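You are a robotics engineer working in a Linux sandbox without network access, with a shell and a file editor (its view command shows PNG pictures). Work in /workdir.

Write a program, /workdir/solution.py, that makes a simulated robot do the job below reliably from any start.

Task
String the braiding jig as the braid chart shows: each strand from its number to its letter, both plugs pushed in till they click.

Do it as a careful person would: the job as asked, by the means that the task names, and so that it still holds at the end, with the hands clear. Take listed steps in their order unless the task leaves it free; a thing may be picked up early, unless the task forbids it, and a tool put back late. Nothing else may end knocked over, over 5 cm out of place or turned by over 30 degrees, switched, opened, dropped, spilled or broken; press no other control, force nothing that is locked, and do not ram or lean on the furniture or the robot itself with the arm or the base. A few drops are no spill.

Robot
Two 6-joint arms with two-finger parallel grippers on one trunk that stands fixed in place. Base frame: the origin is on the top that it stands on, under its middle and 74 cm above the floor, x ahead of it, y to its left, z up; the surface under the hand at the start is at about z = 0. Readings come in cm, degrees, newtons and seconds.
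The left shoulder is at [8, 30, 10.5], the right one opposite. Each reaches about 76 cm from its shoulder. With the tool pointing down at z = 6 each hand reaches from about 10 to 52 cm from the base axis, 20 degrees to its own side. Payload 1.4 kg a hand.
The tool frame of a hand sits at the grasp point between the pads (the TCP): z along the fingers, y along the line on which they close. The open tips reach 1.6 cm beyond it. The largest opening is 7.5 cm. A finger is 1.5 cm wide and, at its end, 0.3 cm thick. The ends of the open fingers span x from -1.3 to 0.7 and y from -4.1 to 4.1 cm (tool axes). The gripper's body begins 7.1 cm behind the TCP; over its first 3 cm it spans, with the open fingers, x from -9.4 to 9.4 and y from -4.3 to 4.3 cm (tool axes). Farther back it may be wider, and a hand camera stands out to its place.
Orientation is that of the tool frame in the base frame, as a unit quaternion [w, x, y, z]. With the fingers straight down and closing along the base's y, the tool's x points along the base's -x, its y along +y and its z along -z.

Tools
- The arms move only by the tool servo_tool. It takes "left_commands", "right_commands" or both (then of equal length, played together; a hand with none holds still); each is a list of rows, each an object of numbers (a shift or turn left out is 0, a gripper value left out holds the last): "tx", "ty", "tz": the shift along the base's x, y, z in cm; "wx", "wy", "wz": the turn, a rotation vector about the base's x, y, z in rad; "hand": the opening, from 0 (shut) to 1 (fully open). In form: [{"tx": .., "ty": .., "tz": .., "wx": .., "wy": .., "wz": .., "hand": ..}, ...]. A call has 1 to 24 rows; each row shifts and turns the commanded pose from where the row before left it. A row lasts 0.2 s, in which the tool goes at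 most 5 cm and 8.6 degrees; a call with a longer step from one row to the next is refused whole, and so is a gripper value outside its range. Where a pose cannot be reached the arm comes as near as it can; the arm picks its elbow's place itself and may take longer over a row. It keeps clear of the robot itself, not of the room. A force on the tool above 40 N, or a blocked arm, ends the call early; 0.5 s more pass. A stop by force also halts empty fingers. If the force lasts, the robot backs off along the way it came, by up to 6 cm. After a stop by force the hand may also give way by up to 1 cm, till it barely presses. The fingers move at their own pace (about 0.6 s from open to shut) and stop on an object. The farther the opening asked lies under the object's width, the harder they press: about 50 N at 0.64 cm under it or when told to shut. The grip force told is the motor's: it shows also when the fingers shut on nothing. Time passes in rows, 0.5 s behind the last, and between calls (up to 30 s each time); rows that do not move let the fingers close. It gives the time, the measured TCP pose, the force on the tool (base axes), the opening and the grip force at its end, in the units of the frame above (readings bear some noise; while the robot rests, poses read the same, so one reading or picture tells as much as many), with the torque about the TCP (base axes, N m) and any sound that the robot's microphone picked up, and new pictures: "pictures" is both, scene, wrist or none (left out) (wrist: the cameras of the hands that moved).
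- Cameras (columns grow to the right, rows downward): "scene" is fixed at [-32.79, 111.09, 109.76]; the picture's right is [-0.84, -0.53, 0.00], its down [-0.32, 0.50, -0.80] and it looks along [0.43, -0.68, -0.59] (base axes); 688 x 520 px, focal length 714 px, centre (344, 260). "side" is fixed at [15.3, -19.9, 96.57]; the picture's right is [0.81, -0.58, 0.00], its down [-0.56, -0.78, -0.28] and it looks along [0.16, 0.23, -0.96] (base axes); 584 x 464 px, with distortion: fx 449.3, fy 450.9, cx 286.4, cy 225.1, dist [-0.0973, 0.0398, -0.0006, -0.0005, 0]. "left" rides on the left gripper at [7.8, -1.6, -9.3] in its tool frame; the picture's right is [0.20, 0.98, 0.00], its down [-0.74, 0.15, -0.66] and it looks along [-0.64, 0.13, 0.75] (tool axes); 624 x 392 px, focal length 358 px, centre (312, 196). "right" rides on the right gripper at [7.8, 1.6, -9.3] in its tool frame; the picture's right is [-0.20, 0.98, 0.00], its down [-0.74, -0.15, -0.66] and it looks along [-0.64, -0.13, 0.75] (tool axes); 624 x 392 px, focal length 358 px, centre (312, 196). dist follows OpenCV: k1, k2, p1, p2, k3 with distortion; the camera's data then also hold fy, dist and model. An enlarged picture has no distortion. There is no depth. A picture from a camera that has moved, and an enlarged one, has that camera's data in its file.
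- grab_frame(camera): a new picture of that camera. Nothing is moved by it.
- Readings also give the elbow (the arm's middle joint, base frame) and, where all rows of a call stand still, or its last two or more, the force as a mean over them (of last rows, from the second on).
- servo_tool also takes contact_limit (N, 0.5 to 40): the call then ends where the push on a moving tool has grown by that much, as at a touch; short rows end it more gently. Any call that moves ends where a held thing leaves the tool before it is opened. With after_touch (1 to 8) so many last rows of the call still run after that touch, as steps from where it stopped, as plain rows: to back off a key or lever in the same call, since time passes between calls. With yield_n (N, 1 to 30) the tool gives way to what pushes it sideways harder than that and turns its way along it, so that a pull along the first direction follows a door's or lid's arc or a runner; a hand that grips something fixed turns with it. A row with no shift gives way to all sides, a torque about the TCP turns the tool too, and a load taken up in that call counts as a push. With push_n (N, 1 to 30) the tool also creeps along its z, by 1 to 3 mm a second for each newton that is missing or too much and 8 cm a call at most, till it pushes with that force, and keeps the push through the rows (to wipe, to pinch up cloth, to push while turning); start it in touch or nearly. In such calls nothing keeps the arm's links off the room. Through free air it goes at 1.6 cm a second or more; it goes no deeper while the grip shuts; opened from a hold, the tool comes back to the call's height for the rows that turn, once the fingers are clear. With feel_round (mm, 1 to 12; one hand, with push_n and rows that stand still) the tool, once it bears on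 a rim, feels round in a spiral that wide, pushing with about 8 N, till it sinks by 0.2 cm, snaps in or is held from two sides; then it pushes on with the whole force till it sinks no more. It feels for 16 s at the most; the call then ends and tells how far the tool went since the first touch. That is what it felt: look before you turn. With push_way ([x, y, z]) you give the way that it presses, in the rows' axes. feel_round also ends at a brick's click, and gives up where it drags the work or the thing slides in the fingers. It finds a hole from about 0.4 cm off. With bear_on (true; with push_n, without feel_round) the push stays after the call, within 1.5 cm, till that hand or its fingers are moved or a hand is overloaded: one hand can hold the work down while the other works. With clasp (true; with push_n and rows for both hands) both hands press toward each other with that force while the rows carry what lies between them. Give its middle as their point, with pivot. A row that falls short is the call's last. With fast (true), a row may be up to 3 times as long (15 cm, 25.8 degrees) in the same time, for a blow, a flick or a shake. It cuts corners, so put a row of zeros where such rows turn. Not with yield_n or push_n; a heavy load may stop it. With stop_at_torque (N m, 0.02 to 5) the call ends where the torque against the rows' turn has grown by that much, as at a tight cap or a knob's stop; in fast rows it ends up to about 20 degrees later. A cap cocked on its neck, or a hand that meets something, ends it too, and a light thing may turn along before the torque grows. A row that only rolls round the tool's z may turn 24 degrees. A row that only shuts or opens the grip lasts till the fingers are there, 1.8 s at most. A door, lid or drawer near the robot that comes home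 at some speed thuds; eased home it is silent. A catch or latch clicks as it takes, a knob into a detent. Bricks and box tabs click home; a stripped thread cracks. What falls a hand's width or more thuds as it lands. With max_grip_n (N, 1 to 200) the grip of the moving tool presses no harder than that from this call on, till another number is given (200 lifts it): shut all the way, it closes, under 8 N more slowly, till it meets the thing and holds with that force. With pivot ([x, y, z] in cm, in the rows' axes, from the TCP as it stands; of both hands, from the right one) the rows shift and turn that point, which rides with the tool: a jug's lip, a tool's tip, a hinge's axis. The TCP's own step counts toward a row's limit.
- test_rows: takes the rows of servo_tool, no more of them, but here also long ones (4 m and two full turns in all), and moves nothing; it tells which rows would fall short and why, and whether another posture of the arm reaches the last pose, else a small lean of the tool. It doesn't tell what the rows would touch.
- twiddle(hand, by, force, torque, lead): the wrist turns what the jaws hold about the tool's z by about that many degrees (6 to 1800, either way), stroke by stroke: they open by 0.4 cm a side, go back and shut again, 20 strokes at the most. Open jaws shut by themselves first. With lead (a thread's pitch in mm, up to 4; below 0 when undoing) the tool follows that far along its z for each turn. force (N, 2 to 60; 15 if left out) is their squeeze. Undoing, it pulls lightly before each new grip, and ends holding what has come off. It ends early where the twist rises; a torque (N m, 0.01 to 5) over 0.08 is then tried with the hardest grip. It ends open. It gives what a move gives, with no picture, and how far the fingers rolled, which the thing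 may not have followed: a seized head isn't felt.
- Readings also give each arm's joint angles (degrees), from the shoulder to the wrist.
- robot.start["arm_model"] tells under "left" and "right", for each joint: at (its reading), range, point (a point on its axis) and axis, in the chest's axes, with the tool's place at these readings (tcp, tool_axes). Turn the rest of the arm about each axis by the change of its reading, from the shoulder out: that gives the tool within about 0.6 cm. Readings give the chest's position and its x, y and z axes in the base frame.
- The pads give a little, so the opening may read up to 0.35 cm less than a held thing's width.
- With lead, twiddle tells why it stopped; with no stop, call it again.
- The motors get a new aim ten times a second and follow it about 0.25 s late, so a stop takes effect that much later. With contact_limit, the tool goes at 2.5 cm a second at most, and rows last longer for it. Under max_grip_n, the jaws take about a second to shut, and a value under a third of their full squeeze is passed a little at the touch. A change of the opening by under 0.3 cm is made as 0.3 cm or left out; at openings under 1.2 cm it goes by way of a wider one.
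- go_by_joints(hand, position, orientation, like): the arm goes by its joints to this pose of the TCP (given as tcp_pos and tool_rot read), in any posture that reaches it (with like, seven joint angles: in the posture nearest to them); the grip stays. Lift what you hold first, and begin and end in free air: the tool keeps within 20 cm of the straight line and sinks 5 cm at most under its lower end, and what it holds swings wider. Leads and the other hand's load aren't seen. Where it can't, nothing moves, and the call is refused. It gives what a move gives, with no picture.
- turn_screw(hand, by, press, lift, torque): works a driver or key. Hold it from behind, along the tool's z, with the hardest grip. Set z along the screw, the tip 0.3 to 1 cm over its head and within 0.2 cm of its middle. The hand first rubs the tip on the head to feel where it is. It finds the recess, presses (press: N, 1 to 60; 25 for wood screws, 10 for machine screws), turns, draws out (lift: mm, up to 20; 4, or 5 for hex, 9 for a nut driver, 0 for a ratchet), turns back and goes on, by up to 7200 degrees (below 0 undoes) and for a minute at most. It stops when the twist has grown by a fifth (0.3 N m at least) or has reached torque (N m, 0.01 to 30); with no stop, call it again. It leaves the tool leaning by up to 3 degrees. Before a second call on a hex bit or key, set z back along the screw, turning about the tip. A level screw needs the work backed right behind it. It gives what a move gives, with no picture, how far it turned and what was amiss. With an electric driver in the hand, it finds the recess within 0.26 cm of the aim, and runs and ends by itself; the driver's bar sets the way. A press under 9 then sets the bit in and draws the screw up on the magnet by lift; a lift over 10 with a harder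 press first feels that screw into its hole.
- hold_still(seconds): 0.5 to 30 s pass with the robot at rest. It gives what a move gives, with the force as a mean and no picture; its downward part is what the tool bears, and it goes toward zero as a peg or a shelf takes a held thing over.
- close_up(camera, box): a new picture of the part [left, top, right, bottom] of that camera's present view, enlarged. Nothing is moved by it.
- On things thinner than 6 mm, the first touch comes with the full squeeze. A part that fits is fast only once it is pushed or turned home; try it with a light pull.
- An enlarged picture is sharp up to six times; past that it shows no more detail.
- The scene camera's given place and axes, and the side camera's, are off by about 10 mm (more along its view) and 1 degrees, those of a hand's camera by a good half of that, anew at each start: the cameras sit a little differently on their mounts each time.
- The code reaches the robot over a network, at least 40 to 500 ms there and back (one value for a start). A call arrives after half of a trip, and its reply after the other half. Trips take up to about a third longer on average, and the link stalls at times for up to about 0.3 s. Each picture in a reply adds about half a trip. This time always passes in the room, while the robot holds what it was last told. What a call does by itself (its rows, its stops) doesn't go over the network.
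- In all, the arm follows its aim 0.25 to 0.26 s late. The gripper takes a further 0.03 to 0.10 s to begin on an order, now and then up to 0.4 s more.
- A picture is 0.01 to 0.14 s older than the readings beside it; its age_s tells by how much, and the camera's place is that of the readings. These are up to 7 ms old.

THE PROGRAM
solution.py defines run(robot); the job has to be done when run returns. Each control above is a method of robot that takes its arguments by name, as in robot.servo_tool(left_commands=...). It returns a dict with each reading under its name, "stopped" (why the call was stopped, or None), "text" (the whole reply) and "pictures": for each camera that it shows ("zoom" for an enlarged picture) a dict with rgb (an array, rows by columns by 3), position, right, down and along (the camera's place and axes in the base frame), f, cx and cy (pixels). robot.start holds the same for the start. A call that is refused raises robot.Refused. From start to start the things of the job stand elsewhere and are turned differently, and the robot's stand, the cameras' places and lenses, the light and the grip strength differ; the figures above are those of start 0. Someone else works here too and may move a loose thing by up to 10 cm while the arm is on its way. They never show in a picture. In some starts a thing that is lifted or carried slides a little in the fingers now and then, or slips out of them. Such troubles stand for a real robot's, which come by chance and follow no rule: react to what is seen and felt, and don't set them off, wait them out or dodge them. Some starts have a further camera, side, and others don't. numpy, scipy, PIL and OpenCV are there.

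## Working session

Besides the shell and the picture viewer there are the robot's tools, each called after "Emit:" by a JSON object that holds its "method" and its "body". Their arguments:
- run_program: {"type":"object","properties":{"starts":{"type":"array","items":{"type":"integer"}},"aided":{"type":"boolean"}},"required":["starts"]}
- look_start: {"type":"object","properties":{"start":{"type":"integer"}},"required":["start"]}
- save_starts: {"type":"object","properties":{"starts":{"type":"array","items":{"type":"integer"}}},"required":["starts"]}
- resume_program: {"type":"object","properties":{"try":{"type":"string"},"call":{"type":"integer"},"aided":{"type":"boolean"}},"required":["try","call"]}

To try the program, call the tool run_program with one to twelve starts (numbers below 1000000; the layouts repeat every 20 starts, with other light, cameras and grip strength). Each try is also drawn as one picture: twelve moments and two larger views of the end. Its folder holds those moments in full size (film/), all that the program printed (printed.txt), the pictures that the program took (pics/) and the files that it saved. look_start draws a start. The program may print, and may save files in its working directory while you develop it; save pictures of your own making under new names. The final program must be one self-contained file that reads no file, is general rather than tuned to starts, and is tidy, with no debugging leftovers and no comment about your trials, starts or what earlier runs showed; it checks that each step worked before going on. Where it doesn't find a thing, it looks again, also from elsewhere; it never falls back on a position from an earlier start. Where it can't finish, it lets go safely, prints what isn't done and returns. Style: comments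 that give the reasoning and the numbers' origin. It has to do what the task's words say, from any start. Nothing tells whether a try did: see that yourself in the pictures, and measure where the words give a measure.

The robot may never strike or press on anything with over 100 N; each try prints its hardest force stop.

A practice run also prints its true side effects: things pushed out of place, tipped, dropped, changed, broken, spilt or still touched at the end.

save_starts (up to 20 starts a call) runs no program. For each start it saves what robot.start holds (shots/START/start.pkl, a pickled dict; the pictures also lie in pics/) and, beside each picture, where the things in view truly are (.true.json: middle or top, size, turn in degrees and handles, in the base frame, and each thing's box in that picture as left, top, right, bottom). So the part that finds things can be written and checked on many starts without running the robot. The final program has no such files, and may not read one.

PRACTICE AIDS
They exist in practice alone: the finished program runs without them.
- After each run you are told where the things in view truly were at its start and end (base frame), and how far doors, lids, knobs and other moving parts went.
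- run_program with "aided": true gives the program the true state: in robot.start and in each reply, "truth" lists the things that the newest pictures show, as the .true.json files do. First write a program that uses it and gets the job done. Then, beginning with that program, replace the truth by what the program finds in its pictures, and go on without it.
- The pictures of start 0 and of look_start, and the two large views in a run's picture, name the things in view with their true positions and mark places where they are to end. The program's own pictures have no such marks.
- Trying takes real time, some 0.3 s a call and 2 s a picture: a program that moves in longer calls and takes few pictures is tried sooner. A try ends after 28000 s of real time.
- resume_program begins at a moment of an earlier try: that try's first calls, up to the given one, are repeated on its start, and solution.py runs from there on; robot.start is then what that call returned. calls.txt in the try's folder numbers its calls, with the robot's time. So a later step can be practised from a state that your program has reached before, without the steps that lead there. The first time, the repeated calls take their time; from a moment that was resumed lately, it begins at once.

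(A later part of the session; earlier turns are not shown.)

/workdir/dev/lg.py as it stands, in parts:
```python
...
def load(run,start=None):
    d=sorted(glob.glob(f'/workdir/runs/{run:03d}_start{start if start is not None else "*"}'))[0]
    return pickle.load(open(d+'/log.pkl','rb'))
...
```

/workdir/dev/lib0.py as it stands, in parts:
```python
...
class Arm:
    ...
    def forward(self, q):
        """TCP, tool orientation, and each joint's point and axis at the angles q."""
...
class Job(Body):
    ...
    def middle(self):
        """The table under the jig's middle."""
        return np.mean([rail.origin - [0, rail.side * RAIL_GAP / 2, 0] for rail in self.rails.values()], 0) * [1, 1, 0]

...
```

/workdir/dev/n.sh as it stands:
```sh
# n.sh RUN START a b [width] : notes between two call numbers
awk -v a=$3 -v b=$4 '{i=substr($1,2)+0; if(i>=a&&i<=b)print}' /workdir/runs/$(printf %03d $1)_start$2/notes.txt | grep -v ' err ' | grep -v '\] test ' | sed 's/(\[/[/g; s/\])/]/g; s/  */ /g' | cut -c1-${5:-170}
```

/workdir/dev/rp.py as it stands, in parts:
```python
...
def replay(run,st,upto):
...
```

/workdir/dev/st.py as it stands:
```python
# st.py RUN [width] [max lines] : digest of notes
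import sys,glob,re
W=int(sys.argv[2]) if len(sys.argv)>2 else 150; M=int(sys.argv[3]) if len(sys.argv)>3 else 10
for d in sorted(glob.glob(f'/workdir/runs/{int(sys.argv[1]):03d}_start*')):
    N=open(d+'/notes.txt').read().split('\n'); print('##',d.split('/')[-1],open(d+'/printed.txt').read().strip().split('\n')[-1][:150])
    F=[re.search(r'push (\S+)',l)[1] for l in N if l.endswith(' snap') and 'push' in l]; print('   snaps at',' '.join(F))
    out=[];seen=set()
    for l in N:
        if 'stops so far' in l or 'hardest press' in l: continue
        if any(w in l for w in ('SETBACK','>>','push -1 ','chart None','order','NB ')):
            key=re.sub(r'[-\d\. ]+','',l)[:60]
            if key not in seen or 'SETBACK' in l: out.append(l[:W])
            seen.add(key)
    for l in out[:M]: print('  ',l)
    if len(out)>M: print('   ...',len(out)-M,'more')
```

Emit:
{"method": "run_program", "body": {"starts": [60,61,62,63,64,65,66,67,68,69,71,72]}}

```text
start 60: the program ran to its end; ended at 593 s after 290 calls; force stops 0; side effects: none; picture: runs/026_start60/film.png
truly, at the start (base frame, cm): orange strand middle [46.5, 21.1, 0.4]; orange cord plug middle [34.6, 17.0, 0.7], turned -73.0 degrees; orange cord plug middle [58.7, 24.2, 0.7], turned -73.0 degrees; green strand middle [42.6, -19.8, 0.6]; green cord plug middle [31.0, -15.1, 0.6], turned 66.0 degrees; green cord plug middle [53.7, -25.8, 0.6], turned 63.0 degrees; blue strand middle [44.3, 27.8, 0.4]; blue cord plug middle [32.5, 23.4, 0.7], turned -72.0 degrees; blue cord plug middle [56.4, 31.2, 0.7], turned -72.0 degrees; yellow strand middle [26.6, -15.1, 0.4]; yellow cord plug middle [15.7, -8.9, 0.6], turned -117.0 degrees; yellow cord plug middle [38.2, -20.0, 0.6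], turned -115.0 degrees; round bead middle [37.5, 43.5, 0.9], turned -73.0 degrees; hex bead middle [30.5, 43.5, 0.8], turned -5.0 degrees; hex bead middle [44.5, 50.5, 0.8], turned -39.0 degrees; braid chart middle [64.5, -1.4, 13.3], turned -89.0 degrees
truly, at the end (base frame, cm): orange strand middle [40.9, -0.2, 2.6]; orange cord plug middle [43.5, 10.3, 3.3], turned 180.0 degrees; orange cord plug middle [35.5, -9.4, 3.3], turned 180.0 degrees; green strand middle [39.4, 0.2, 2.8]; green cord plug middle [43.5, -9.4, 3.3], turned -180.0 degrees; green cord plug middle [39.5, 10.3, 3.2], turned 177.0 degrees; blue strand middle [35.6, 0.1, 2.3]; blue cord plug middle [35.5, 10.4, 3.3], turned -179.0 degrees; blue cord plug middle [31.5, -9.4, 3.3], turned 180.0 degrees; yellow strand middle [36.9, 1.2, 2.4]; yellow cord plug middle [39.5, -9.4, 3.3], turned 1.0 degrees; yellow cord plug middle [31.5, 10.4, 3.2], turned 0.0 degrees; hex bead middle [44.5, 50.5, 0.8], turned -39.0 degrees
All eight plugs have clicked into the sockets that the chart shows.
seated 8 {'blue': 3, 'yellow': 2, 'orange': 2, 'green': 3}

start 61: the program ran to its end; ended at 624 s after 270 calls; force stops 0; side effects: none; picture: runs/026_start61/film.png
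truly, at the start (base frame, cm): orange strand middle [33.8, 15.3, 0.4]; orange cord plug middle [21.3, 13.8, 0.7], turned -85.0 degrees; orange cord plug middle [46.4, 15.8, 0.7], turned -85.0 degrees; green strand middle [37.3, -29.9, 0.4]; green cord plug middle [25.0, -32.5, 0.7], turned -74.0 degrees; green cord plug middle [49.5, -26.8, 0.7], turned -78.0 degrees; blue strand middle [29.8, 22.2, 0.4]; blue cord plug middle [17.3, 23.8, 0.7], turned -100.0 degrees; blue cord plug middle [42.1, 19.5, 0.7], turned -100.0 degrees; yellow strand middle [36.1, -30.4, 0.5]; yellow cord plug middle [25.5, -23.5, 0.7], turned -121.0 degrees; yellow cord plug middle [47.2, -36.3, 0.7], turned -121.0 degrees; round bead middle [37.5, 38.5, 0.9], turned -73.0 degrees; hex bead middle [30.5, 38.5, 0.8], turned -5.0 degrees; brass stopper middle [37.5, 45.5, 0.8], turned 90.0 degrees; hex bead middle [44.5, 45.5, 0.8], turned -39.0 degrees
truly, at the end (base frame, cm): orange strand middle [40.8, -5.1, 2.5]; orange cord plug middle [43.5, 5.4, 3.3], turned 180.0 degrees; orange cord plug middle [35.5, -14.4, 3.3], turned -180.0 degrees; green strand middle [43.6, -4.0, 2.5]; green cord plug middle [43.5, -14.4, 3.3], turned -1.0 degrees; green cord plug middle [39.5, 5.3, 3.2], turned 2.0 degrees; blue strand middle [35.5, -5.0, 2.3]; blue cord plug middle [35.5, 5.3, 3.3], turned -179.0 degrees; blue cord plug middle [31.5, -14.4, 3.3], turned 179.0 degrees; yellow strand middle [37.0, -3.9, 2.4]; yellow cord plug middle [39.5, -14.4, 3.3], turned 1.0 degrees; yellow cord plug middle [31.5, 5.3, 3.2], turned 0.0 degrees; hex bead middle [30.5, 38.5, 0.8], turned -5.0 degrees; round bead middle [37.5, 38.5, 0.9], turned -73.0 degrees; round bead middle [30.5, 45.5, 0.9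], turned 29.0 degrees; brass stopper middle [37.5, 45.5, 0.8], turned 90.0 degrees
All eight plugs have clicked into the sockets that the chart shows.
seated 8 {'blue': 3, 'yellow': 2, 'orange': 2, 'green': 2}

start 62: the program ran to its end; ended at 561 s after 273 calls; force stops 0; side effects: none; picture: runs/026_start62/film.png
truly, at the start (base frame, cm): orange strand middle [28.9, 27.2, 0.4]; orange cord plug middle [16.3, 26.1, 0.7], turned -87.0 degrees; orange cord plug middle [41.5, 27.3, 0.7], turned -87.0 degrees; green strand middle [24.1, -20.6, 0.4]; green cord plug middle [12.8, -15.2, 0.7], turned -113.0 degrees; green cord plug middle [35.9, -25.1, 0.7], turned -113.0 degrees; blue strand middle [25.5, 20.7, 0.4]; blue cord plug middle [13.1, 18.5, 0.7], turned -82.0 degrees; blue cord plug middle [38.1, 21.9, 0.7], turned -82.0 degrees; yellow strand middle [38.3, -18.0, 0.4]; yellow cord plug middle [26.5, -13.7, 0.7], turned -107.0 degrees; yellow cord plug middle [50.5, -21.2, 0.7], turned -107.0 degrees; round bead middle [37.5, 48.5, 0.9], turned -73.0 degrees; hex bead middle [30.5, 48.5, 0.8], turned -5.0 degrees; brass stopper middle [37.5, 55.5, 0.8], turned 90.0 degrees; hex bead middle [44.5, 55.5, 0.8], turned -39.0 degrees
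truly, at the end (base frame, cm): orange strand middle [40.8, 4.9, 2.4]; orange cord plug middle [43.5, 15.4, 3.3], turned -179.0 degrees; orange cord plug middle [35.5, -4.4, 3.3], turned 179.0 degrees; green strand middle [43.5, 6.0, 2.6]; green cord plug middle [43.5, -4.4, 3.3], turned -1.0 degrees; green cord plug middle [39.5, 15.4, 3.3], turned 1.0 degrees; blue strand middle [35.5, 5.0, 2.3]; blue cord plug middle [35.5, 15.4, 3.3], turned -179.0 degrees; blue cord plug middle [31.5, -4.4, 3.3], turned 179.0 degrees; yellow strand middle [36.9, 6.2, 2.4]; yellow cord plug middle [39.5, -4.3, 3.3], turned 1.0 degrees; yellow cord plug middle [31.5, 15.4, 3.3], turned 0.0 degrees; hex bead middle [30.5, 48.5, 0.8], turned -5.0 degrees; round bead middle [37.5, 48.5, 0.9], turned -73.0 degrees; round bead middle [30.5, 55.5, 0.9], turned 29.0 degrees; brass stopper middle [37.5, 55.5, 0.8], turned 90.0 degrees
All eight plugs have clicked into the sockets that the chart shows.
seated 8 {'blue': 2, 'yellow': 2, 'orange': 2, 'green': 2}

start 63: the program ran to its end; ended at 572 s after 292 calls; force stops 0; side effects: none; picture: runs/026_start63/film.png
truly, at the start (base frame, cm): orange strand middle [30.7, 28.1, 1.2]; orange cord plug middle [18.7, 31.5, 0.7], turned -110.0 degrees; orange cord plug middle [43.2, 26.2, 0.7], turned -94.0 degrees; green strand middle [30.0, -20.1, 0.4]; green cord plug middle [17.5, -18.4, 0.7], turned -95.0 degrees; green cord plug middle [42.6, -20.7, 0.7], turned -95.0 degrees; blue strand middle [39.2, 25.6, 0.4]; blue cord plug middle [27.1, 29.1, 0.6], turned -108.0 degrees; blue cord plug middle [51.0, 21.0, 0.6], turned -110.0 degrees; yellow strand middle [42.4, -18.2, 0.4]; yellow cord plug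 middle [30.4, -14.4, 0.7], turned -105.0 degrees; yellow cord plug middle [54.7, -20.9, 0.7], turned -105.0 degrees; round bead middle [37.5, 48.5, 0.9], turned -73.0 degrees; hex bead middle [30.5, 48.5, 0.8], turned -5.0 degrees; brass stopper middle [37.5, 55.5, 0.8], turned 90.0 degrees; hex bead middle [44.5, 55.5, 0.8], turned -39.0 degrees
truly, at the end (base frame, cm): orange strand middle [41.1, 4.9, 2.4]; orange cord plug middle [43.6, 15.4, 3.3], turned 10.0 degrees; orange cord plug middle [35.5, -4.4, 3.3], turned -177.0 degrees; green strand middle [43.6, 6.0, 2.6]; green cord plug middle [43.5, -4.3, 3.3], turned 0.0 degrees; green cord plug middle [39.5, 15.4, 3.3], turned 0.0 degrees; blue strand middle [35.6, 5.0, 2.4]; blue cord plug middle [35.5, 15.3, 3.3], turned -179.0 degrees; blue cord plug middle [31.5, -4.4, 3.3], turned -180.0 degrees; yellow strand middle [36.9, 6.2, 2.7]; yellow cord plug middle [39.5, -4.4, 3.3], turned 0.0 degrees; yellow cord plug middle [31.5, 15.4, 3.3], turned 0.0 degrees; hex bead middle [30.5, 48.5, 0.8], turned -5.0 degrees; round bead middle [37.5, 48.5, 0.9], turned -73.0 degrees; round bead middle [30.5, 55.5, 0.9], turned 29.0 degrees; brass stopper middle [37.5, 55.5, 0.8], turned 90.0 degrees
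All eight plugs have clicked into the sockets that the chart shows.
seated 8 {'orange': 2, 'blue': 4, 'yellow': 2, 'green': 2}

start 64: the program ran to its end; ended at 518 s after 251 calls; force stops 0; side effects: none; picture: runs/026_start64/film.png
truly, at the start (base frame, cm): orange strand middle [33.1, 17.5, 0.4]; orange cord plug middle [20.8, 20.2, 0.7], turned -105.0 degrees; orange cord plug middle [45.2, 13.9, 0.6], turned -105.0 degrees; green strand middle [39.6, -27.8, 0.4]; green cord plug middle [27.1, -29.0, 0.7], turned -82.0 degrees; green cord plug middle [52.0, -25.4, 0.7], turned -82.0 degrees; blue strand middle [28.7, 21.5, 0.4]; blue cord plug middle [17.7, 15.5, 0.7], turned -64.0 degrees; blue cord plug middle [40.3, 26.5, 0.7], turned -64.0 degrees; yellow strand middle [31.7, -20.6, 0.4]; yellow cord plug middle [19.2, -19.5, 0.7], turned -92.0 degrees; yellow cord plug middle [44.3, -20.5, 0.7], turned -92.0 degrees; round bead middle [32.5, 43.5, 0.9], turned -73.0 degrees; hex bead middle [25.5, 43.5, 0.8], turned -5.0 degrees; hex bead middle [39.5, 50.5, 0.8], turned -39.0 degrees; brass stopper middle [32.5, 50.5, 0.8], turned 90.0 degrees
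truly, at the end (base frame, cm): orange strand middle [35.8, -0.2, 2.3]; orange cord plug middle [38.5, 10.4, 3.3], turned 180.0 degrees; orange cord plug middle [30.5, -9.4, 3.3], turned 179.0 degrees; green strand middle [38.6, 1.0, 2.6]; green cord plug middle [38.5, -9.4, 3.3], turned 0.0 degrees; green cord plug middle [34.5, 10.4, 3.3], turned 0.0 degrees; blue strand middle [30.5, 0.0, 2.3]; blue cord plug middle [30.5, 10.4, 3.3], turned -180.0 degrees; blue cord plug middle [26.5, -9.4, 3.3], turned 180.0 degrees; yellow strand middle [31.9, 1.2, 2.6]; yellow cord plug middle [34.5, -9.3, 3.3], turned 1.0 degrees; yellow cord plug middle [26.5, 10.4, 3.3], turned 0.0 degrees; hex bead middle [25.5, 43.5, 0.8], turned -5.0 degrees; round bead middle [32.5, 43.5, 0.9], turned -73.0 degrees; round bead middle [25.5, 50.5, 0.9], turned 29.0 degrees; brass stopper middle [32.5, 50.5, 0.8], turned 90.0 degrees
All eight plugs have clicked into the sockets that the chart shows.
seated 8 {'orange': 2, 'blue': 2, 'yellow': 2, 'green': 2}

start 65: the program ran to its end; ended at 567 s after 277 calls; force stops 0; side effects: none; picture: runs/026_start65/film.png
truly, at the start (base frame, cm): orange strand middle [28.4, 22.8, 0.4]; orange cord plug middle [16.1, 19.9, 0.7], turned -79.0 degrees; orange cord plug middle [40.8, 24.5, 0.7], turned -79.0 degrees; green strand middle [24.8, -17.6, 0.4]; green cord plug middle [14.2, -10.8, 0.6], turned -120.0 degrees; green cord plug middle [36.0, -23.4, 0.6], turned -120.0 degrees; blue strand middle [39.1, 34.2, 0.4]; blue cord plug middle [26.6, 35.7, 0.7], turned -99.0 degrees; blue cord plug middle [51.4, 31.7, 0.7], turned -99.0 degrees; yellow strand middle [36.8, -17.0, 0.4]; yellow cord plug middle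 [25.5, -22.6, 0.7], turned -61.0 degrees; yellow cord plug middle [47.6, -10.5, 0.6], turned -61.0 degrees; round bead middle [37.5, 48.5, 0.9], turned -73.0 degrees; hex bead middle [30.5, 48.5, 0.8], turned -5.0 degrees; brass stopper middle [37.5, 55.5, 0.8], turned 90.0 degrees; hex bead middle [44.5, 55.5, 0.8], turned -39.0 degrees
truly, at the end (base frame, cm): orange strand middle [40.9, 4.9, 2.4]; orange cord plug middle [43.5, 15.4, 3.3], turned -180.0 degrees; orange cord plug middle [35.5, -4.4, 3.2], turned 178.0 degrees; green strand middle [43.6, 6.0, 2.6]; green cord plug middle [43.5, -4.4, 3.3], turned 0.0 degrees; green cord plug middle [39.5, 15.4, 3.3], turned 0.0 degrees; blue strand middle [35.6, 5.2, 2.3]; blue cord plug middle [35.5, 15.4, 3.3], turned -179.0 degrees; blue cord plug middle [31.5, -4.4, 3.3], turned 180.0 degrees; yellow strand middle [36.9, 6.2, 2.4]; yellow cord plug middle [39.5, -4.4, 3.3], turned 0.0 degrees; yellow cord plug middle [31.5, 15.4, 3.2], turned 1.0 degrees; hex bead middle [30.5, 48.5, 0.8], turned -5.0 degrees; round bead middle [37.5, 48.5, 0.9], turned -73.0 degrees; round bead middle [30.5, 55.5, 0.9], turned 29.0 degrees; brass stopper middle [37.5, 55.5, 0.8], turned 90.0 degrees
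All eight plugs have clicked into the sockets that the chart shows.
seated 8 {'blue': 3, 'yellow': 2, 'orange': 2, 'green': 2}

start 66: the program ran to its end; ended at 612 s after 364 calls; force stops 0; side effects: none; picture: runs/026_start66/film.png
truly, at the start (base frame, cm): orange strand middle [31.0, 24.6, 0.4]; orange cord plug middle [18.5, 26.1, 0.7], turned -99.0 degrees; orange cord plug middle [43.3, 22.1, 0.7], turned -99.0 degrees; green strand middle [24.9, -19.6, 0.4]; green cord plug middle [13.0, -15.8, 0.7], turned -105.0 degrees; green cord plug middle [37.2, -22.4, 0.7], turned -105.0 degrees; blue strand middle [27.1, 33.3, 0.4]; blue cord plug middle [15.1, 37.1, 0.7], turned -110.0 degrees; blue cord plug middle [38.7, 28.4, 0.7], turned -110.0 degrees; yellow strand middle [37.0, -12.7, 0.4]; yellow cord plug middle [24.7, -10.4, 0.7], turned -98.0 degrees; yellow cord plug middle [49.6, -13.9, 0.7], turned -98.0 degrees; round bead middle [37.5, 48.5, 0.9], turned -73.0 degrees; hex bead middle [30.5, 48.5, 0.8], turned -5.0 degrees; brass stopper middle [37.5, 55.5, 0.8], turned 90.0 degrees; hex bead middle [44.5, 55.5, 0.8], turned -39.0 degrees
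truly, at the end (base frame, cm): orange strand middle [40.9, 4.8, 2.4]; orange cord plug middle [43.5, 15.3, 3.3], turned -180.0 degrees; orange cord plug middle [35.5, -4.4, 3.3], turned 179.0 degrees; green strand middle [43.7, 6.0, 2.5]; green cord plug middle [43.5, -4.4, 3.3], turned 0.0 degrees; green cord plug middle [39.5, 15.3, 3.2], turned 0.0 degrees; blue strand middle [35.7, 5.1, 2.3]; blue cord plug middle [35.6, 15.3, 3.3], turned -179.0 degrees; blue cord plug middle [31.5, -4.4, 3.2], turned 180.0 degrees; yellow strand middle [37.0, 6.1, 2.4]; yellow cord plug middle [39.5, -4.4, 3.3], turned 1.0 degrees; yellow cord plug middle [31.5, 15.3, 3.2], turned -1.0 degrees; hex bead middle [30.5, 48.5, 0.8], turned -5.0 degrees; round bead middle [37.5, 48.5, 0.9], turned -73.0 degrees; round bead middle [30.5, 55.5, 0.9], turned 29.0 degrees; brass stopper middle [37.5, 55.5, 0.8], turned 90.0 degrees
All eight plugs have clicked into the sockets that the chart shows.
seated 8 {'blue': 4, 'yellow': 2, 'orange': 2, 'green': 3}

start 67: the program ran to its end; ended at 471 s after 242 calls; force stops 0; side effects: none; picture: runs/026_start67/film.png
truly, at the start (base frame, cm): orange strand middle [27.2, 12.5, 0.4]; orange cord plug middle [14.7, 13.2, 0.7], turned -96.0 degrees; orange cord plug middle [39.7, 10.7, 0.7], turned -96.0 degrees; green strand middle [35.2, -33.3, 0.4]; green cord plug middle [23.0, -30.3, 0.7], turned -101.0 degrees; green cord plug middle [47.6, -35.3, 0.7], turned -101.0 degrees; blue strand middle [36.7, 17.1, 0.4]; blue cord plug middle [24.1, 16.0, 0.7], turned -88.0 degrees; blue cord plug middle [49.2, 17.1, 0.7], turned -88.0 degrees; yellow strand middle [28.8, -20.2, 0.4]; yellow cord plug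 middle [16.2, -20.0, 0.7], turned -88.0 degrees; yellow cord plug middle [41.3, -19.2, 0.7], turned -88.0 degrees; round bead middle [37.5, 38.5, 0.9], turned -73.0 degrees; hex bead middle [30.5, 38.5, 0.8], turned -5.0 degrees; brass stopper middle [37.5, 45.5, 0.8], turned 90.0 degrees; hex bead middle [44.5, 45.5, 0.8], turned -39.0 degrees
truly, at the end (base frame, cm): orange strand middle [40.9, -5.1, 2.4]; orange cord plug middle [43.5, 5.3, 3.3], turned 180.0 degrees; orange cord plug middle [35.5, -14.4, 3.2], turned 179.0 degrees; green strand middle [43.6, -4.0, 2.5]; green cord plug middle [43.5, -14.4, 3.3], turned 0.0 degrees; green cord plug middle [39.5, 5.4, 3.2], turned 1.0 degrees; blue strand middle [35.5, -5.0, 2.2]; blue cord plug middle [35.5, 5.4, 3.3], turned 180.0 degrees; blue cord plug middle [31.5, -14.4, 3.2], turned 179.0 degrees; yellow strand middle [36.9, -3.8, 2.4]; yellow cord plug middle [39.5, -14.4, 3.3], turned 0.0 degrees; yellow cord plug middle [31.5, 5.4, 3.3], turned 1.0 degrees; hex bead middle [30.5, 38.5, 0.8], turned -5.0 degrees; round bead middle [37.5, 38.5, 0.9], turned -73.0 degrees; brass stopper middle [37.5, 45.5, 0.8], turned 90.0 degrees; hex bead middle [44.5, 45.5, 0.8], turned -39.0 degrees
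All eight plugs have clicked into the sockets that the chart shows.
seated 8 {'blue': 2, 'yellow': 2, 'orange': 2, 'green': 2}

start 68: the program ran to its end; ended at 624 s after 333 calls; force stops 0; side effects: none; picture: runs/026_start68/film.png
truly, at the start (base frame, cm): orange strand middle [27.9, 13.3, 0.4]; orange cord plug middle [15.5, 15.2, 0.7], turned -101.0 degrees; orange cord plug middle [40.2, 10.4, 0.7], turned -101.0 degrees; green strand middle [28.0, -26.4, 0.4]; green cord plug middle [15.6, -24.6, 0.7], turned -94.0 degrees; green cord plug middle [40.6, -27.2, 0.7], turned -95.0 degrees; blue strand middle [34.0, 23.5, 0.4]; blue cord plug middle [21.5, 24.0, 0.7], turned -95.0 degrees; blue cord plug middle [46.5, 21.9, 0.7], turned -95.0 degrees; yellow strand middle [26.9, -27.1, 0.5]; yellow cord plug middle [14.5, -29.6, 0.6], turned -77.0 degrees; yellow cord plug middle [38.9, -23.4, 0.6], turned -75.0 degrees; round bead middle [37.5, 38.5, 0.9], turned -73.0 degrees; hex bead middle [30.5, 38.5, 0.8], turned -5.0 degrees; brass stopper middle [37.5, 45.5, 0.8], turned 90.0 degrees; hex bead middle [44.5, 45.5, 0.8], turned -39.0 degrees
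truly, at the end (base frame, cm): orange strand middle [40.9, -5.2, 3.5]; orange cord plug middle [43.6, 5.3, 3.3], turned -177.0 degrees; orange cord plug middle [35.5, -14.4, 3.3], turned -178.0 degrees; green strand middle [43.6, -4.0, 2.9]; green cord plug middle [43.5, -14.4, 3.3], turned -1.0 degrees; green cord plug middle [39.5, 5.4, 3.3], turned 1.0 degrees; blue strand middle [33.5, -4.5, 4.6]; blue cord plug middle [35.5, 5.4, 3.3], turned -179.0 degrees; blue cord plug middle [31.5, -14.4, 3.3], turned -177.0 degrees; yellow strand middle [37.2, -3.6, 3.1]; yellow cord plug middle [39.5, -14.4, 3.3], turned 0.0 degrees; yellow cord plug middle [31.5, 5.4, 3.3], turned 0.0 degrees; hex bead middle [30.5, 38.5, 0.8], turned -5.0 degrees; round bead middle [37.5, 38.5, 0.9], turned -73.0 degrees; brass stopper middle [37.5, 45.5, 0.8], turned 90.0 degrees
All eight plugs have clicked into the sockets that the chart shows.
seated 8 {'blue': 3, 'yellow': 3, 'orange': 2, 'green': 2}

start 69: the program ran to its end; ended at 463 s after 249 calls; force stops 0; side effects: none; picture: runs/026_start69/film.png
truly, at the start (base frame, cm): orange strand middle [28.2, 15.0, 0.4]; orange cord plug middle [15.8, 13.1, 0.7], turned -84.0 degrees; orange cord plug middle [40.8, 15.7, 0.7], turned -84.0 degrees; green strand middle [42.3, -30.6, 0.4]; green cord plug middle [29.7, -31.0, 0.7], turned -86.0 degrees; green cord plug middle [54.8, -29.1, 0.7], turned -86.0 degrees; blue strand middle [29.2, 22.8, 0.4]; blue cord plug middle [17.9, 17.4, 0.7], turned -67.0 degrees; blue cord plug middle [41.0, 27.2, 0.7], turned -67.0 degrees; yellow strand middle [29.9, -25.8, 0.4]; yellow cord plug middle [17.3, -24.9, 0.7], turned -92.0 degrees; yellow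 cord plug middle [42.5, -25.5, 0.7], turned -92.0 degrees; round bead middle [37.5, 38.5, 0.9], turned -73.0 degrees; hex bead middle [30.5, 38.5, 0.8], turned -5.0 degrees; brass stopper middle [37.5, 45.5, 0.8], turned 90.0 degrees; hex bead middle [44.5, 45.5, 0.8], turned -39.0 degrees
truly, at the end (base frame, cm): orange strand middle [40.8, -5.1, 2.4]; orange cord plug middle [43.5, 5.4, 3.3], turned 180.0 degrees; orange cord plug middle [35.5, -14.4, 3.3], turned 179.0 degrees; green strand middle [43.6, -4.1, 2.5]; green cord plug middle [43.5, -14.3, 3.3], turned 0.0 degrees; green cord plug middle [39.5, 5.4, 3.3], turned 1.0 degrees; blue strand middle [35.5, -5.0, 2.3]; blue cord plug middle [35.5, 5.4, 3.3], turned -180.0 degrees; blue cord plug middle [31.5, -14.4, 3.2], turned 180.0 degrees; yellow strand middle [36.9, -3.9, 2.4]; yellow cord plug middle [39.5, -14.4, 3.3], turned 0.0 degrees; yellow cord plug middle [31.5, 5.3, 3.2], turned 1.0 degrees; round bead middle [30.5, 45.5, 0.9], turned 29.0 degrees; brass stopper middle [37.5, 45.5, 0.8], turned 90.0 degrees; hex bead middle [44.5, 45.5, 0.8], turned -39.0 degrees; braid chart middle [63.9, -4.5, 13.3], turned -90.0 degrees
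All eight plugs have clicked into the sockets that the chart shows.
seated 8 {'blue': 2, 'yellow': 2, 'orange': 2, 'green': 2}

start 71: the program ran to its end; ended at 554 s after 324 calls; force stops 0; side effects: none; picture: runs/026_start71/film.png
truly, at the start (base frame, cm): orange strand middle [23.5, 19.0, 0.4]; orange cord plug middle [11.0, 17.3, 0.7], turned -85.0 degrees; orange cord plug middle [36.0, 19.6, 0.7], turned -85.0 degrees; green strand middle [20.3, -13.1, 0.4]; green cord plug middle [8.0, -10.3, 0.7], turned -100.0 degrees; green cord plug middle [32.8, -14.7, 0.7], turned -100.0 degrees; blue strand middle [31.9, 27.5, 0.4]; blue cord plug middle [19.4, 27.1, 0.7], turned -91.0 degrees; blue cord plug middle [44.5, 26.7, 0.7], turned -91.0 degrees; yellow strand middle [30.8, -19.5, 0.4]; yellow cord plug middle [18.3, -21.4, 0.7], turned -79.0 degrees; yellow cord plug middle [43.0, -16.6, 0.7], turned -79.0 degrees; round bead middle [32.5, 43.5, 0.9], turned -73.0 degrees; hex bead middle [25.5, 43.5, 0.8], turned -5.0 degrees; hex bead middle [39.5, 50.5, 0.8], turned -39.0 degrees; brass stopper middle [32.5, 50.5, 0.8], turned 90.0 degrees
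truly, at the end (base frame, cm): orange strand middle [35.9, -0.1, 2.4]; orange cord plug middle [38.5, 10.4, 3.3], turned -180.0 degrees; orange cord plug middle [30.5, -9.3, 3.2], turned 180.0 degrees; green strand middle [38.5, 1.0, 2.6]; green cord plug middle [38.5, -9.4, 3.3], turned -1.0 degrees; green cord plug middle [34.5, 10.4, 3.3], turned 0.0 degrees; blue strand middle [30.6, 0.0, 2.3]; blue cord plug middle [30.5, 10.4, 3.3], turned -179.0 degrees; blue cord plug middle [26.5, -9.4, 3.3], turned 179.0 degrees; yellow strand middle [32.0, 1.2, 2.5]; yellow cord plug middle [34.5, -9.3, 3.3], turned 1.0 degrees; yellow cord plug middle [26.5, 10.4, 3.3], turned 1.0 degrees; hex bead middle [25.5, 43.5, 0.8], turned -5.0 degrees; round bead middle [32.5, 43.5, 0.9], turned -73.0 degrees; round bead middle [25.5, 50.5, 0.9], turned 29.0 degrees; brass stopper middle [32.5, 50.5, 0.8], turned 90.0 degrees
All eight plugs have clicked into the sockets that the chart shows.
seated 8 {'blue': 3, 'yellow': 2, 'orange': 2, 'green': 2}

start 72: the program ran to its end; ended at 736 s after 448 calls; force stops 0; side effects: none; picture: runs/026_start72/film.png
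truly, at the start (base frame, cm): orange strand middle [28.2, 18.1, 0.4]; orange cord plug middle [15.7, 19.7, 0.7], turned -102.0 degrees; orange cord plug middle [40.8, 16.4, 0.7], turned -93.0 degrees; green strand middle [25.8, -27.1, 0.4]; green cord plug middle [14.2, -22.3, 0.7], turned -109.0 degrees; green cord plug middle [37.9, -30.7, 0.7], turned -109.0 degrees; blue strand middle [18.0, 15.8, 0.4]; blue cord plug middle [5.5, 14.8, 0.6], turned -87.0 degrees; blue cord plug middle [30.6, 15.2, 0.6], turned -92.0 degrees; yellow strand middle [19.6, -16.9, 0.4]; yellow cord plug middle [7.0, -16.2, 0.7], turned -91.0 degrees; yellow cord plug middle [32.2, -16.5, 0.7], turned -91.0 degrees; round bead middle [27.5, 43.5, 0.9], turned -73.0 degrees; hex bead middle [20.5, 43.5, 0.8], turned -5.0 degrees; braid chart middle [53.9, 0.5, 13.3], turned -90.0 degrees; bead leaflet middle [53.9, 61.5, 13.3], turned -90.0 degrees
truly, at the end (base frame, cm): orange strand middle [31.0, -0.2, 2.5]; orange cord plug middle [33.5, 10.4, 3.3], turned 180.0 degrees; orange cord plug middle [25.5, -9.4, 3.3], turned 179.0 degrees; green strand middle [33.7, 1.0, 2.5]; green cord plug middle [33.5, -9.4, 3.3], turned 0.0 degrees; green cord plug middle [29.5, 10.4, 3.2], turned 0.0 degrees; blue strand middle [21.7, 1.1, 2.3]; blue cord plug middle [21.5, -9.4, 3.3], turned 0.0 degrees; blue cord plug middle [25.5, 10.4, 3.3], turned 0.0 degrees; yellow strand middle [26.9, 1.1, 2.4]; yellow cord plug middle [29.5, -9.4, 3.3], turned 0.0 degrees; yellow cord plug middle [21.5, 10.3, 3.2], turned -1.0 degrees; round bead middle [27.5, 43.5, 0.9], turned -73.0 degrees; hex bead middle [20.5, 43.5, 0.8], turned -5.0 degrees; braid chart middle [53.9, 0.5, 13.3], turned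 -90.0 degrees; bead leaflet middle [53.9, 61.5, 13.3], turned -90.0 degrees
All eight plugs have clicked into the sockets that the chart shows.
seated 8 {'blue': 2, 'yellow': 3, 'orange': 2, 'green': 3}
```

```bash
cd /workdir/dev; python st.py 26 170 8
```

```text
## 026_start60 seated 8 {'blue': 3, 'yellow': 2, 'orange': 2, 'green': 3}
   snaps at 19 16 19 16 16 16 16 19
   [12] order ['blue', 'yellow', 'orange', 'green']
   [58] NB lay blue [-14.49  -2.25   0.65] -132
   [221] NB lay green [ 13.03 -30.6    0.65] 0
## 026_start61 seated 8 {'blue': 3, 'yellow': 2, 'orange': 2, 'green': 2}
   snaps at 16 16 19 16 19 16 16 19
   [13] order ['blue', 'yellow', 'orange', 'green']
   [65] NB lay blue [-15.43  -3.32   0.65] -133
## 026_start62 seated 8 {'blue': 2, 'yellow': 2, 'orange': 2, 'green': 2}
   snaps at 16 19 16 19 19 19 19 16
   [12] order ['blue', 'yellow', 'orange', 'green']
   [257]   push -1 [-0.58 -1.85 -0.16] [ 0.57  1.08 -0.02] [-1.23, 1.8, -0.23] None
## 026_start63 seated 8 {'orange': 2, 'blue': 4, 'yellow': 2, 'green': 2}
   snaps at 16 19 19 16 16 19 19 16
   [12] order ['orange', 'blue', 'yellow', 'green']
   [121] SETBACK Setback("something is in the fingers' way to the blue strand")
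   [142] NB lay blue [-15.32  -3.27   0.65] -134
## 026_start64 seated 8 {'orange': 2, 'blue': 2, 'yellow': 2, 'green': 2}
   snaps at 16 16 16 16 16 19 16 16
   [13] order ['orange', 'blue', 'yellow', 'green']
## 026_start65 seated 8 {'blue': 3, 'yellow': 2, 'orange': 2, 'green': 2}
   snaps at 16 19 16 16 16 19 16 16
   [12] order ['blue', 'yellow', 'orange', 'green']
   [42]   push -1 [-0.24 -1.86  0.  ] [ 0.47 -0.24 -0.52] [-0.55, 1.28, -0.07] None
   [70] NB lay blue [-14.23  -2.05   0.65] -133
## 026_start66 seated 8 {'blue': 4, 'yellow': 2, 'orange': 2, 'green': 3}
   snaps at 16 16 16 16 16 16 16 19
   [12] order ['blue', 'yellow', 'orange', 'green']
   [60] NB lay blue [13.02 30.77  0.65] 6
   [242]   push -1 [-0.11 -1.44 -0.  ] [0.7  0.25 0.25] [-0.87, 1.0, -0.41] None
   [286]    >> ['the right forearm leant on something, up to 22 N']
   [286] SETBACK Setback('the right hand did not get there: stopped in row 7 (right hand): the arm was blocked (forearm on something outside); the commanded pose is now the 
## 026_start67 seated 8 {'blue': 2, 'yellow': 2, 'orange': 2, 'green': 2}
   snaps at 16 16 16 16 16 16 16 16
   [13] order ['blue', 'yellow', 'orange', 'green']
## 026_start68 seated 8 {'blue': 3, 'yellow': 3, 'orange': 2, 'green': 2}
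   snaps at 19 16 16 16 19 19 16 16
   [14] order ['blue', 'yellow', 'orange', 'green']
   [65] NB lay blue [-14.83   1.8    0.65] -140
   [132] NB lay yellow [ 12.81 -32.4    0.65] -9
## 026_start69 seated 8 {'blue': 2, 'yellow': 2, 'orange': 2, 'green': 2}
   snaps at 19 19 16 16 16 16 16 16
   [12] order ['blue', 'yellow', 'orange', 'green']
## 026_start71 seated 8 {'blue': 3, 'yellow': 2, 'orange': 2, 'green': 2}
   snaps at 16 16 22 19 19 16 16 16
   [12] order ['blue', 'yellow', 'orange', 'green']
   [54] NB lay blue [18.15 32.63  0.65] 3
## 026_start72 seated 8 {'blue': 2, 'yellow': 3, 'orange': 2, 'green': 3}
   snaps at 19 16 16 19 16 19 16 16
   [13] order ['blue', 'yellow', 'orange', 'green']
   [201] NB lay yellow [ 22.66 -36.18   0.65] -9
   [378] NB lay green [ 22.96 -29.37   0.65] 0
```

View /workdir/runs/026_start68/film.png

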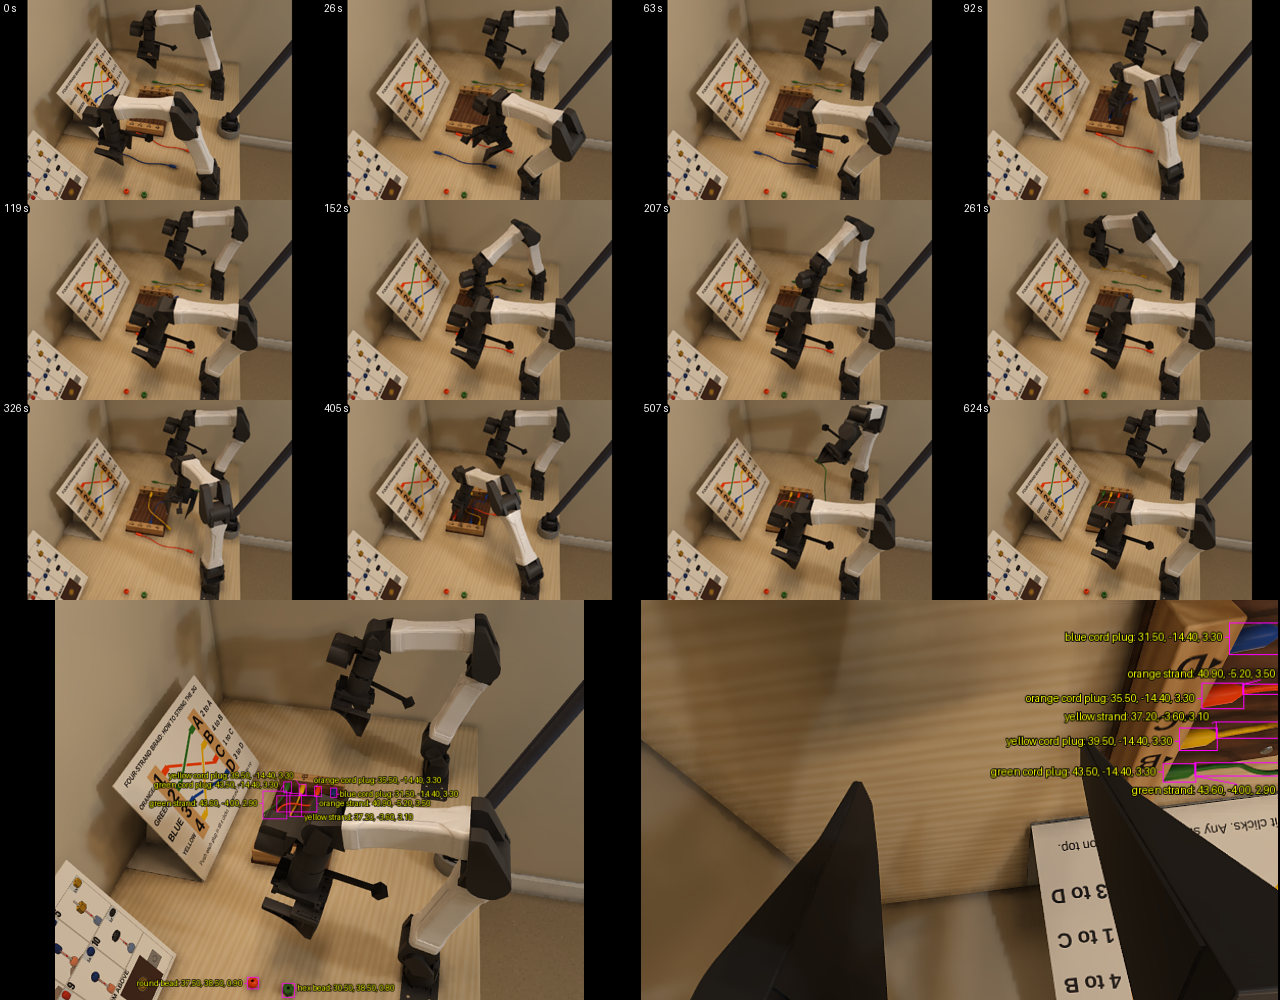

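```bash
cd /workdir/dev; sh n.sh 26 66 262 325 260; sed -n 280,290p /workdir/runs/026_start66/calls.txt | cut -c1-250
```

```text
[263] hover 3.2 0.99 [0.83 0.37 4.55] [ 1. 0.01 -0.02] [26.07 -1.23 0.2 ]
[265] hover 1.8 0.99 [1.44 0.29 2.57] [ 1. 0.01 -0.01] [26.09 -1.02 0.37]
[266] touch [ 1.9 -0.35 0.98] [ 1. -0.01 -0.01] [ 0.35 -0.34 1. ] [0.7 0.4 0.5]
[267] width 1.17
[268] held 0.99 [ 1.77 -0.08 0.85] [ 1. 0.01 -0. ] 1.77 0.85
[271] rail (8, [38.52, -7.4 , 3.03], [-5.79, 4.41, 1.97])
[274] held 0.99 [ 1.67 -0.01 0.89] [ 1. -0. 0.01] 1.67 0.88
[275] rail (8, [39.09, -6.87, 3.17], [-5.81, 4.11, 1.91])
[276] gap 0.1 [-0.03 -0.05 0.08]
[277] push 6 [-0.01 -0.62 0.05] [ 0.24 -0.4 0.14] [-0.5, 8.1, -0.25] None
[278] push 12 [ 0.09 -0.97 0.16] [-0.13 -0.35 -0.24] [-0.79, 11.42, -3.13] None
[279] push 16 [ 0.14 -1.48 0.24] [-0.81 0.02 -0.68] [-2.09, 14.22, -2.31] snap
[284] == green 8 right True 0 0 0 [-27.89 -20.76 0.71] 165 6.5 
[286] >> ['the right forearm leant on something, up to 22 N']
[286] SETBACK Setback('the right hand did not get there: stopped in row 7 (right hand): the arm was blocked (forearm on something outside); the commanded pose is now the measured one')
[294] == green 30 left True 0 -10 0 [-27.89 -20.76 0.71] 165 6.1 
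[297] look [([ 0.66, -0.79, -0.05], 0), ([27.05, -7.35, 0.04], -178)]
[300] == green 14 right True -12 0 0 [-27.23 -21.55 0.66] 166 5.7 
[304] look [([ 0.4 , -0.28, 0.02], 2), ([24.48, -5.68, -0.08], -179)]
[307] == green -17 right True -12 0 0 [-26.84 -21.83 0.68] 168 5.6 
[309] hover 3.2 0.99 [1.24 0.71 4.05] [0.99 0.01 0.16] [ 11.82 -16.97 0.93]
[311] hover 1.8 1.0 [1.32 0.08 3.11] [0.97 0. 0.23] [ 12. -16.82 0.84]
[312] touch [1.45 0.07 1.93] [ 0.98 -0. 0.22] [-0.06 0.07 1.59] [ 0.3 -0.2 1.6]
[313] touch [1.48 0.06 1.91] [ 0.98 -0. 0.21] [-0.04 0.07 1.58] [-0.2 0.4 1.1]
[314] width 1.19
[315] held 0.98 [ 1.65 -0.11 1.46] [ 0.98 -0. 0.21] 1.68 1.11
[321] rail (8, [38.82, -7.26, 3.56], [-6.22, 4.45, 1.49])
[324] held 0.97 [1.62 0.06 1.38] [ 0.98 -0. 0.21] 1.66 1.03
[325] rail (4, [39.23, -6.8 , 4.02], [-6.18, 4.54, 1.48])
280 461.4 s servo_tool
281 463.0 s servo_tool
282 464.5 s servo_tool
283 464.9 s test_rows
284 468.9 s servo_tool
285 471.0 s servo_tool
286 473.3 s servo_tool
287 473.7 s test_rows
288 473.8 s test_rows
289 473.9 s test_rows
290 474.0 s test_rows
```

```bash
cd /workdir/dev; cat lg.py pv.py rp.py n.sh; grep -l "leant on" /workdir/runs/*/notes.txt
```

```text
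import pickle,glob,json
import numpy as np
np.set_printoptions(precision=2,suppress=True,linewidth=170)
def load(run,start=None):
    d=sorted(glob.glob(f'/workdir/runs/{run:03d}_start{start if start is not None else "*"}'))[0]
    return pickle.load(open(d+'/log.pkl','rb'))
def shot(i): return pickle.load(open(f'/workdir/shots/{i}/start.pkl','rb'))
def truth(i):
    T={}
    for f in glob.glob(f'/workdir/shots/{i}/pics/*.true.json'):
        for t in json.load(open(f))['things']: T[(t['name'],tuple(t['centre']))]=t
    return list(T.values())
OFFS={0:(0,0),1:(0,-5),12:(-10,0),15:(-5,5),19:(-5,-5),**{i:(0,5) for i in (2,3,5,6)},**{i:(-5,0) for i in (4,11,17,18)},**{i:(0,-5) for i in (7,8,9,10,13,14,16)}}
def jig(i): return 38+OFFS[i%20][0],OFFS[i%20][1]
# pv.py RUN START COLS SCALE idx...  : pictures of logged calls (note index = len(LOG) after the call)
from dbg import *
import sys
L=load(int(sys.argv[1]),sys.argv[2]); ims=[]; sc=float(sys.argv[4])
for i in sys.argv[5:]:
    cam=i.split(':')[1] if ':' in i else None; i=int(i.split(':')[0])
    for k,p in L[i-1][3].get('pictures',{}).items():
        if cam and not k.startswith(cam): continue
        im=cv2.resize(p['rgb'],(int(624*sc),int(392*sc)),interpolation=cv2.INTER_AREA if sc<=1 else cv2.INTER_CUBIC); ims.append(text(im,f'{i} {k}'))
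sheet(ims,int(sys.argv[3]))
# replay a logged run up to a call: gives a Job whose arms, pictures, shifts and rails are as they were
from dbg import *
import re
class Fake:
    def __init__(s,st): s.start=st
    def test_rows(s,**k): return {'text':'ok'}
def replay(run,st,upto):
    L=load(run,st); N=open(f'/workdir/runs/{run:03d}_start{st}/notes.txt').read().split('\n')
    j=Job(Fake(L[0][3])); j.park=lambda arm:None
    j.chart={c:dict(zip(j.arms,k)) for c,k in dict(orange=(0,2),green=(1,0),blue=(2,3),yellow=(3,1)).items()}
    R=[np.array(re.search(r'\[(.*)\]',l[6:])[1].split(),float) for l in N if re.search(r'rail (left|right)',l)]
    j.rails={a:Rail(a.side,r) for a,r in zip(j.arms,R)}
    k=1
    for u in upto:
        while k<u:
            e=L[k]; k+=1
            if e[1]=='servo_tool':
                for a in j.arms: a.read(e[3])
                if k<14 or k>u-3: j.keep_pictures(e[3])
        yield j,L[u-1]
# n.sh RUN START a b [width] : notes between two call numbers
awk -v a=$3 -v b=$4 '{i=substr($1,2)+0; if(i>=a&&i<=b)print}' /workdir/runs/$(printf %03d $1)_start$2/notes.txt | grep -v ' err ' | grep -v '\] test ' | sed 's/(\[/[/g; s/\])/]/g; s/  */ /g' | cut -c1-${5:-170}
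/workdir/runs/019_start8/notes.txt
/workdir/runs/022_start39/notes.txt
/workdir/runs/026_start66/notes.txt
```

```bash
cd /workdir/dev; cat > t_lean.py <<'E'
from rp import *
np.set_printoptions(precision=1,suppress=True,linewidth=200)
L=load(26,66)
for j,e in replay(26,66,[283,284,285,286,287]):
    print(e[1]); 
    a=j.arms[1]
    print(' p',a.p,'q',np.degrees(a.q),'R z',a.R[:,2],'x',a.R[:,0]); print(' joints',a.forward(a.q)[2].tolist() and np.round(a.forward(a.q)[2],1).tolist())
print(L[285][3]['text']); print(L[285][2])
print(j.middle())
E
python t_lean.py; grep -h "leant on" /workdir/runs/019_start8/notes.txt /workdir/runs/022_start39/notes.txt | cut -c1-200; ls /workdir/runs/026_start66/film
```

```text
servo_tool
 p [35.8 -5.  12.2] q [ 50.8  28.7  71.9  75.2 105.5 -42.1] R z [ 0.3 -0.1 -1. ] x [ 0.  -1.   0.1]
 joints [[6.0, -30.0, 6.4], [7.3, -28.4, 10.5], [15.3, -18.6, 33.7], [31.2, 0.9, 35.0], [34.0, 4.4, 28.0], [32.4, 0.9, 24.3]]
test_rows
 p [35.8 -5.  12.2] q [ 50.8  28.7  71.9  75.2 105.5 -42.1] R z [ 0.3 -0.1 -1. ] x [ 0.  -1.   0.1]
 joints [[6.0, -30.0, 6.4], [7.3, -28.4, 10.5], [15.3, -18.6, 33.7], [31.2, 0.9, 35.0], [34.0, 4.4, 28.0], [32.4, 0.9, 24.3]]
servo_tool
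 p [ 21.2 -16.5  12.9] q [ 31.7  -8.  111.3  77.9  89.1  46.6] R z [-0.  0. -1.] x [-1.   0.3  0. ]
 joints [[6.0, -30.0, 6.4], [7.7, -28.9, 10.5], [4.6, -30.9, 36.6], [26.0, -17.6, 36.8], [29.3, -15.6, 29.4], [25.8, -17.7, 25.9]]
servo_tool
 p [ 10.8 -16.3   9.7] q [ 51.9 -25.2 131.   75.2  87.8  66.3] R z [-0.  0. -1.] x [-1.   0.2  0. ]
 joints [[6.0, -30.0, 6.4], [7.2, -28.4, 10.5], [0.3, -37.3, 34.4], [15.8, -17.4, 33.5], [18.2, -14.4, 26.0], [15.6, -17.5, 22.6]]
servo_tool
 p [ 21.1 -16.2  12.3] q [ 31.7  -6.9 112.   77.   88.1  46.6] R z [-0.  0. -1.] x [-1.   0.3  0. ]
 joints [[6.0, -30.0, 6.4], [7.7, -28.9, 10.5], [5.0, -30.6, 36.7], [26.5, -17.4, 36.1], [29.6, -15.4, 28.6], [26.1, -17.5, 25.2]]
clock: 471.0
left_tcp_pos: [26.89, 30.09, 14.39]
left_tool_rot: [0.096, -0.003, 0.995, 0.009]
left_ft_force: [0.5, -0.2, -0.2]
left_torque: [-0.01, 0.0, -0.03]
left_gripper_width: 7.51
left_grip_force: 0.2
left_joint angles: [0.5, -14.1, 0.0, 111.6, 71.5, 91.2, 0.8]
left_elbow: [1.6, 30.0, 36.1]
right_tcp_pos: [10.85, -16.26, 9.68]
right_tool_rot: [-0.021, 0.125, 0.992, 0.003]
right_ft_force: [-0.1, 0.4, -0.9]
right_torque: [0.01, -0.01, -0.02]
right_gripper_width: 7.51
right_grip_force: 0.1
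right_joint angles: [51.9, -25.2, 0.0, 131.0, 75.2, 87.8, 66.3]
right_elbow: [0.31, -37.31, 34.39]
right joints allow a turn about the tool's z of: [40.0, -210.0]
the right forearm leant on something, up to 22 N
chest position: [-0.0, 0.0, 10.5]
chest axes: [[1.0, 0.0, 0.0], [0.0, 1.0, 0.0], [0.0, 0.0, 1.0]]
stops so far: 1
stopped in row 7 (right hand): the arm was blocked (forearm on something outside); the commanded pose is now the measured one
{'right_commands': [{'tx': 0.21261078513846277, 'ty': 0.30279247669932174, 'tz': -0.14291993228472913, 'wx': 0.010675754138134513, 'wy': -0.009247776633634066, 'wz': 0.010518649912741474, 'hand': 1.0}, {'tx': -2.3489793213379464, 'ty': 0.544847779389606, 'tz': -0.4532511972252511, 'wx': 0.0024698821832575065, 'wy': 0.002038620802919562, 'wz': 0.0008930007676337684}, {'tx': -2.2974133736269486, 'ty': 0.27721218171441464, 'tz': -0.5546065845393198, 'wx': 0.002149996071651973, 'wy': 0.0025480465309196338, 'wz': 0.0009036575198506711}, {'tx': -2.215664918648905, 'ty': 0.02680977871504453, 'tz': -0.6546292775000673, 'wx': 0.0017679282925007575, 'wy': 0.003018736251529762, 'wz': 0.000916075194000205}, {'tx': -2.1069902432408707, 'ty': -0.202879892346985, 'tz': -0.7529329312337936, 'wx': 0.0013278602457627681, 'wy': 0.0034442545787329933, 'wz': 0.0009302536567482235}, {'tx': -1.9750526234143937, 'ty': -0.4089074152620604, 'tz': -0.8491366539020895, 'wx': 0.0008345868144715282, 'wy': 0.0038185885898545636, 'wz': 0.0009461927261786858}, {'tx': 0.0, 'ty': 0.0, 'tz': 0.0, 'wx': 0.0, 'wy': 0.0, 'wz': 0.0}], 'pictures': 'wrist'}
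[37.7  3.9  0. ]
[147]    >> ['the right forearm leant on something, up to 15 N']
[151]    >> ['the right forearm leant on something, up to 16 N']
[218]    >> ['the left forearm leant on something, up to 8 N']
00_0s.png
01_27s.png
02_55s.png
03_91s.png
04_122s.png
05_157s.png
06_197s.png
07_248s.png
08_309s.png
09_405s.png
10_503s.png
11_612s.png
```

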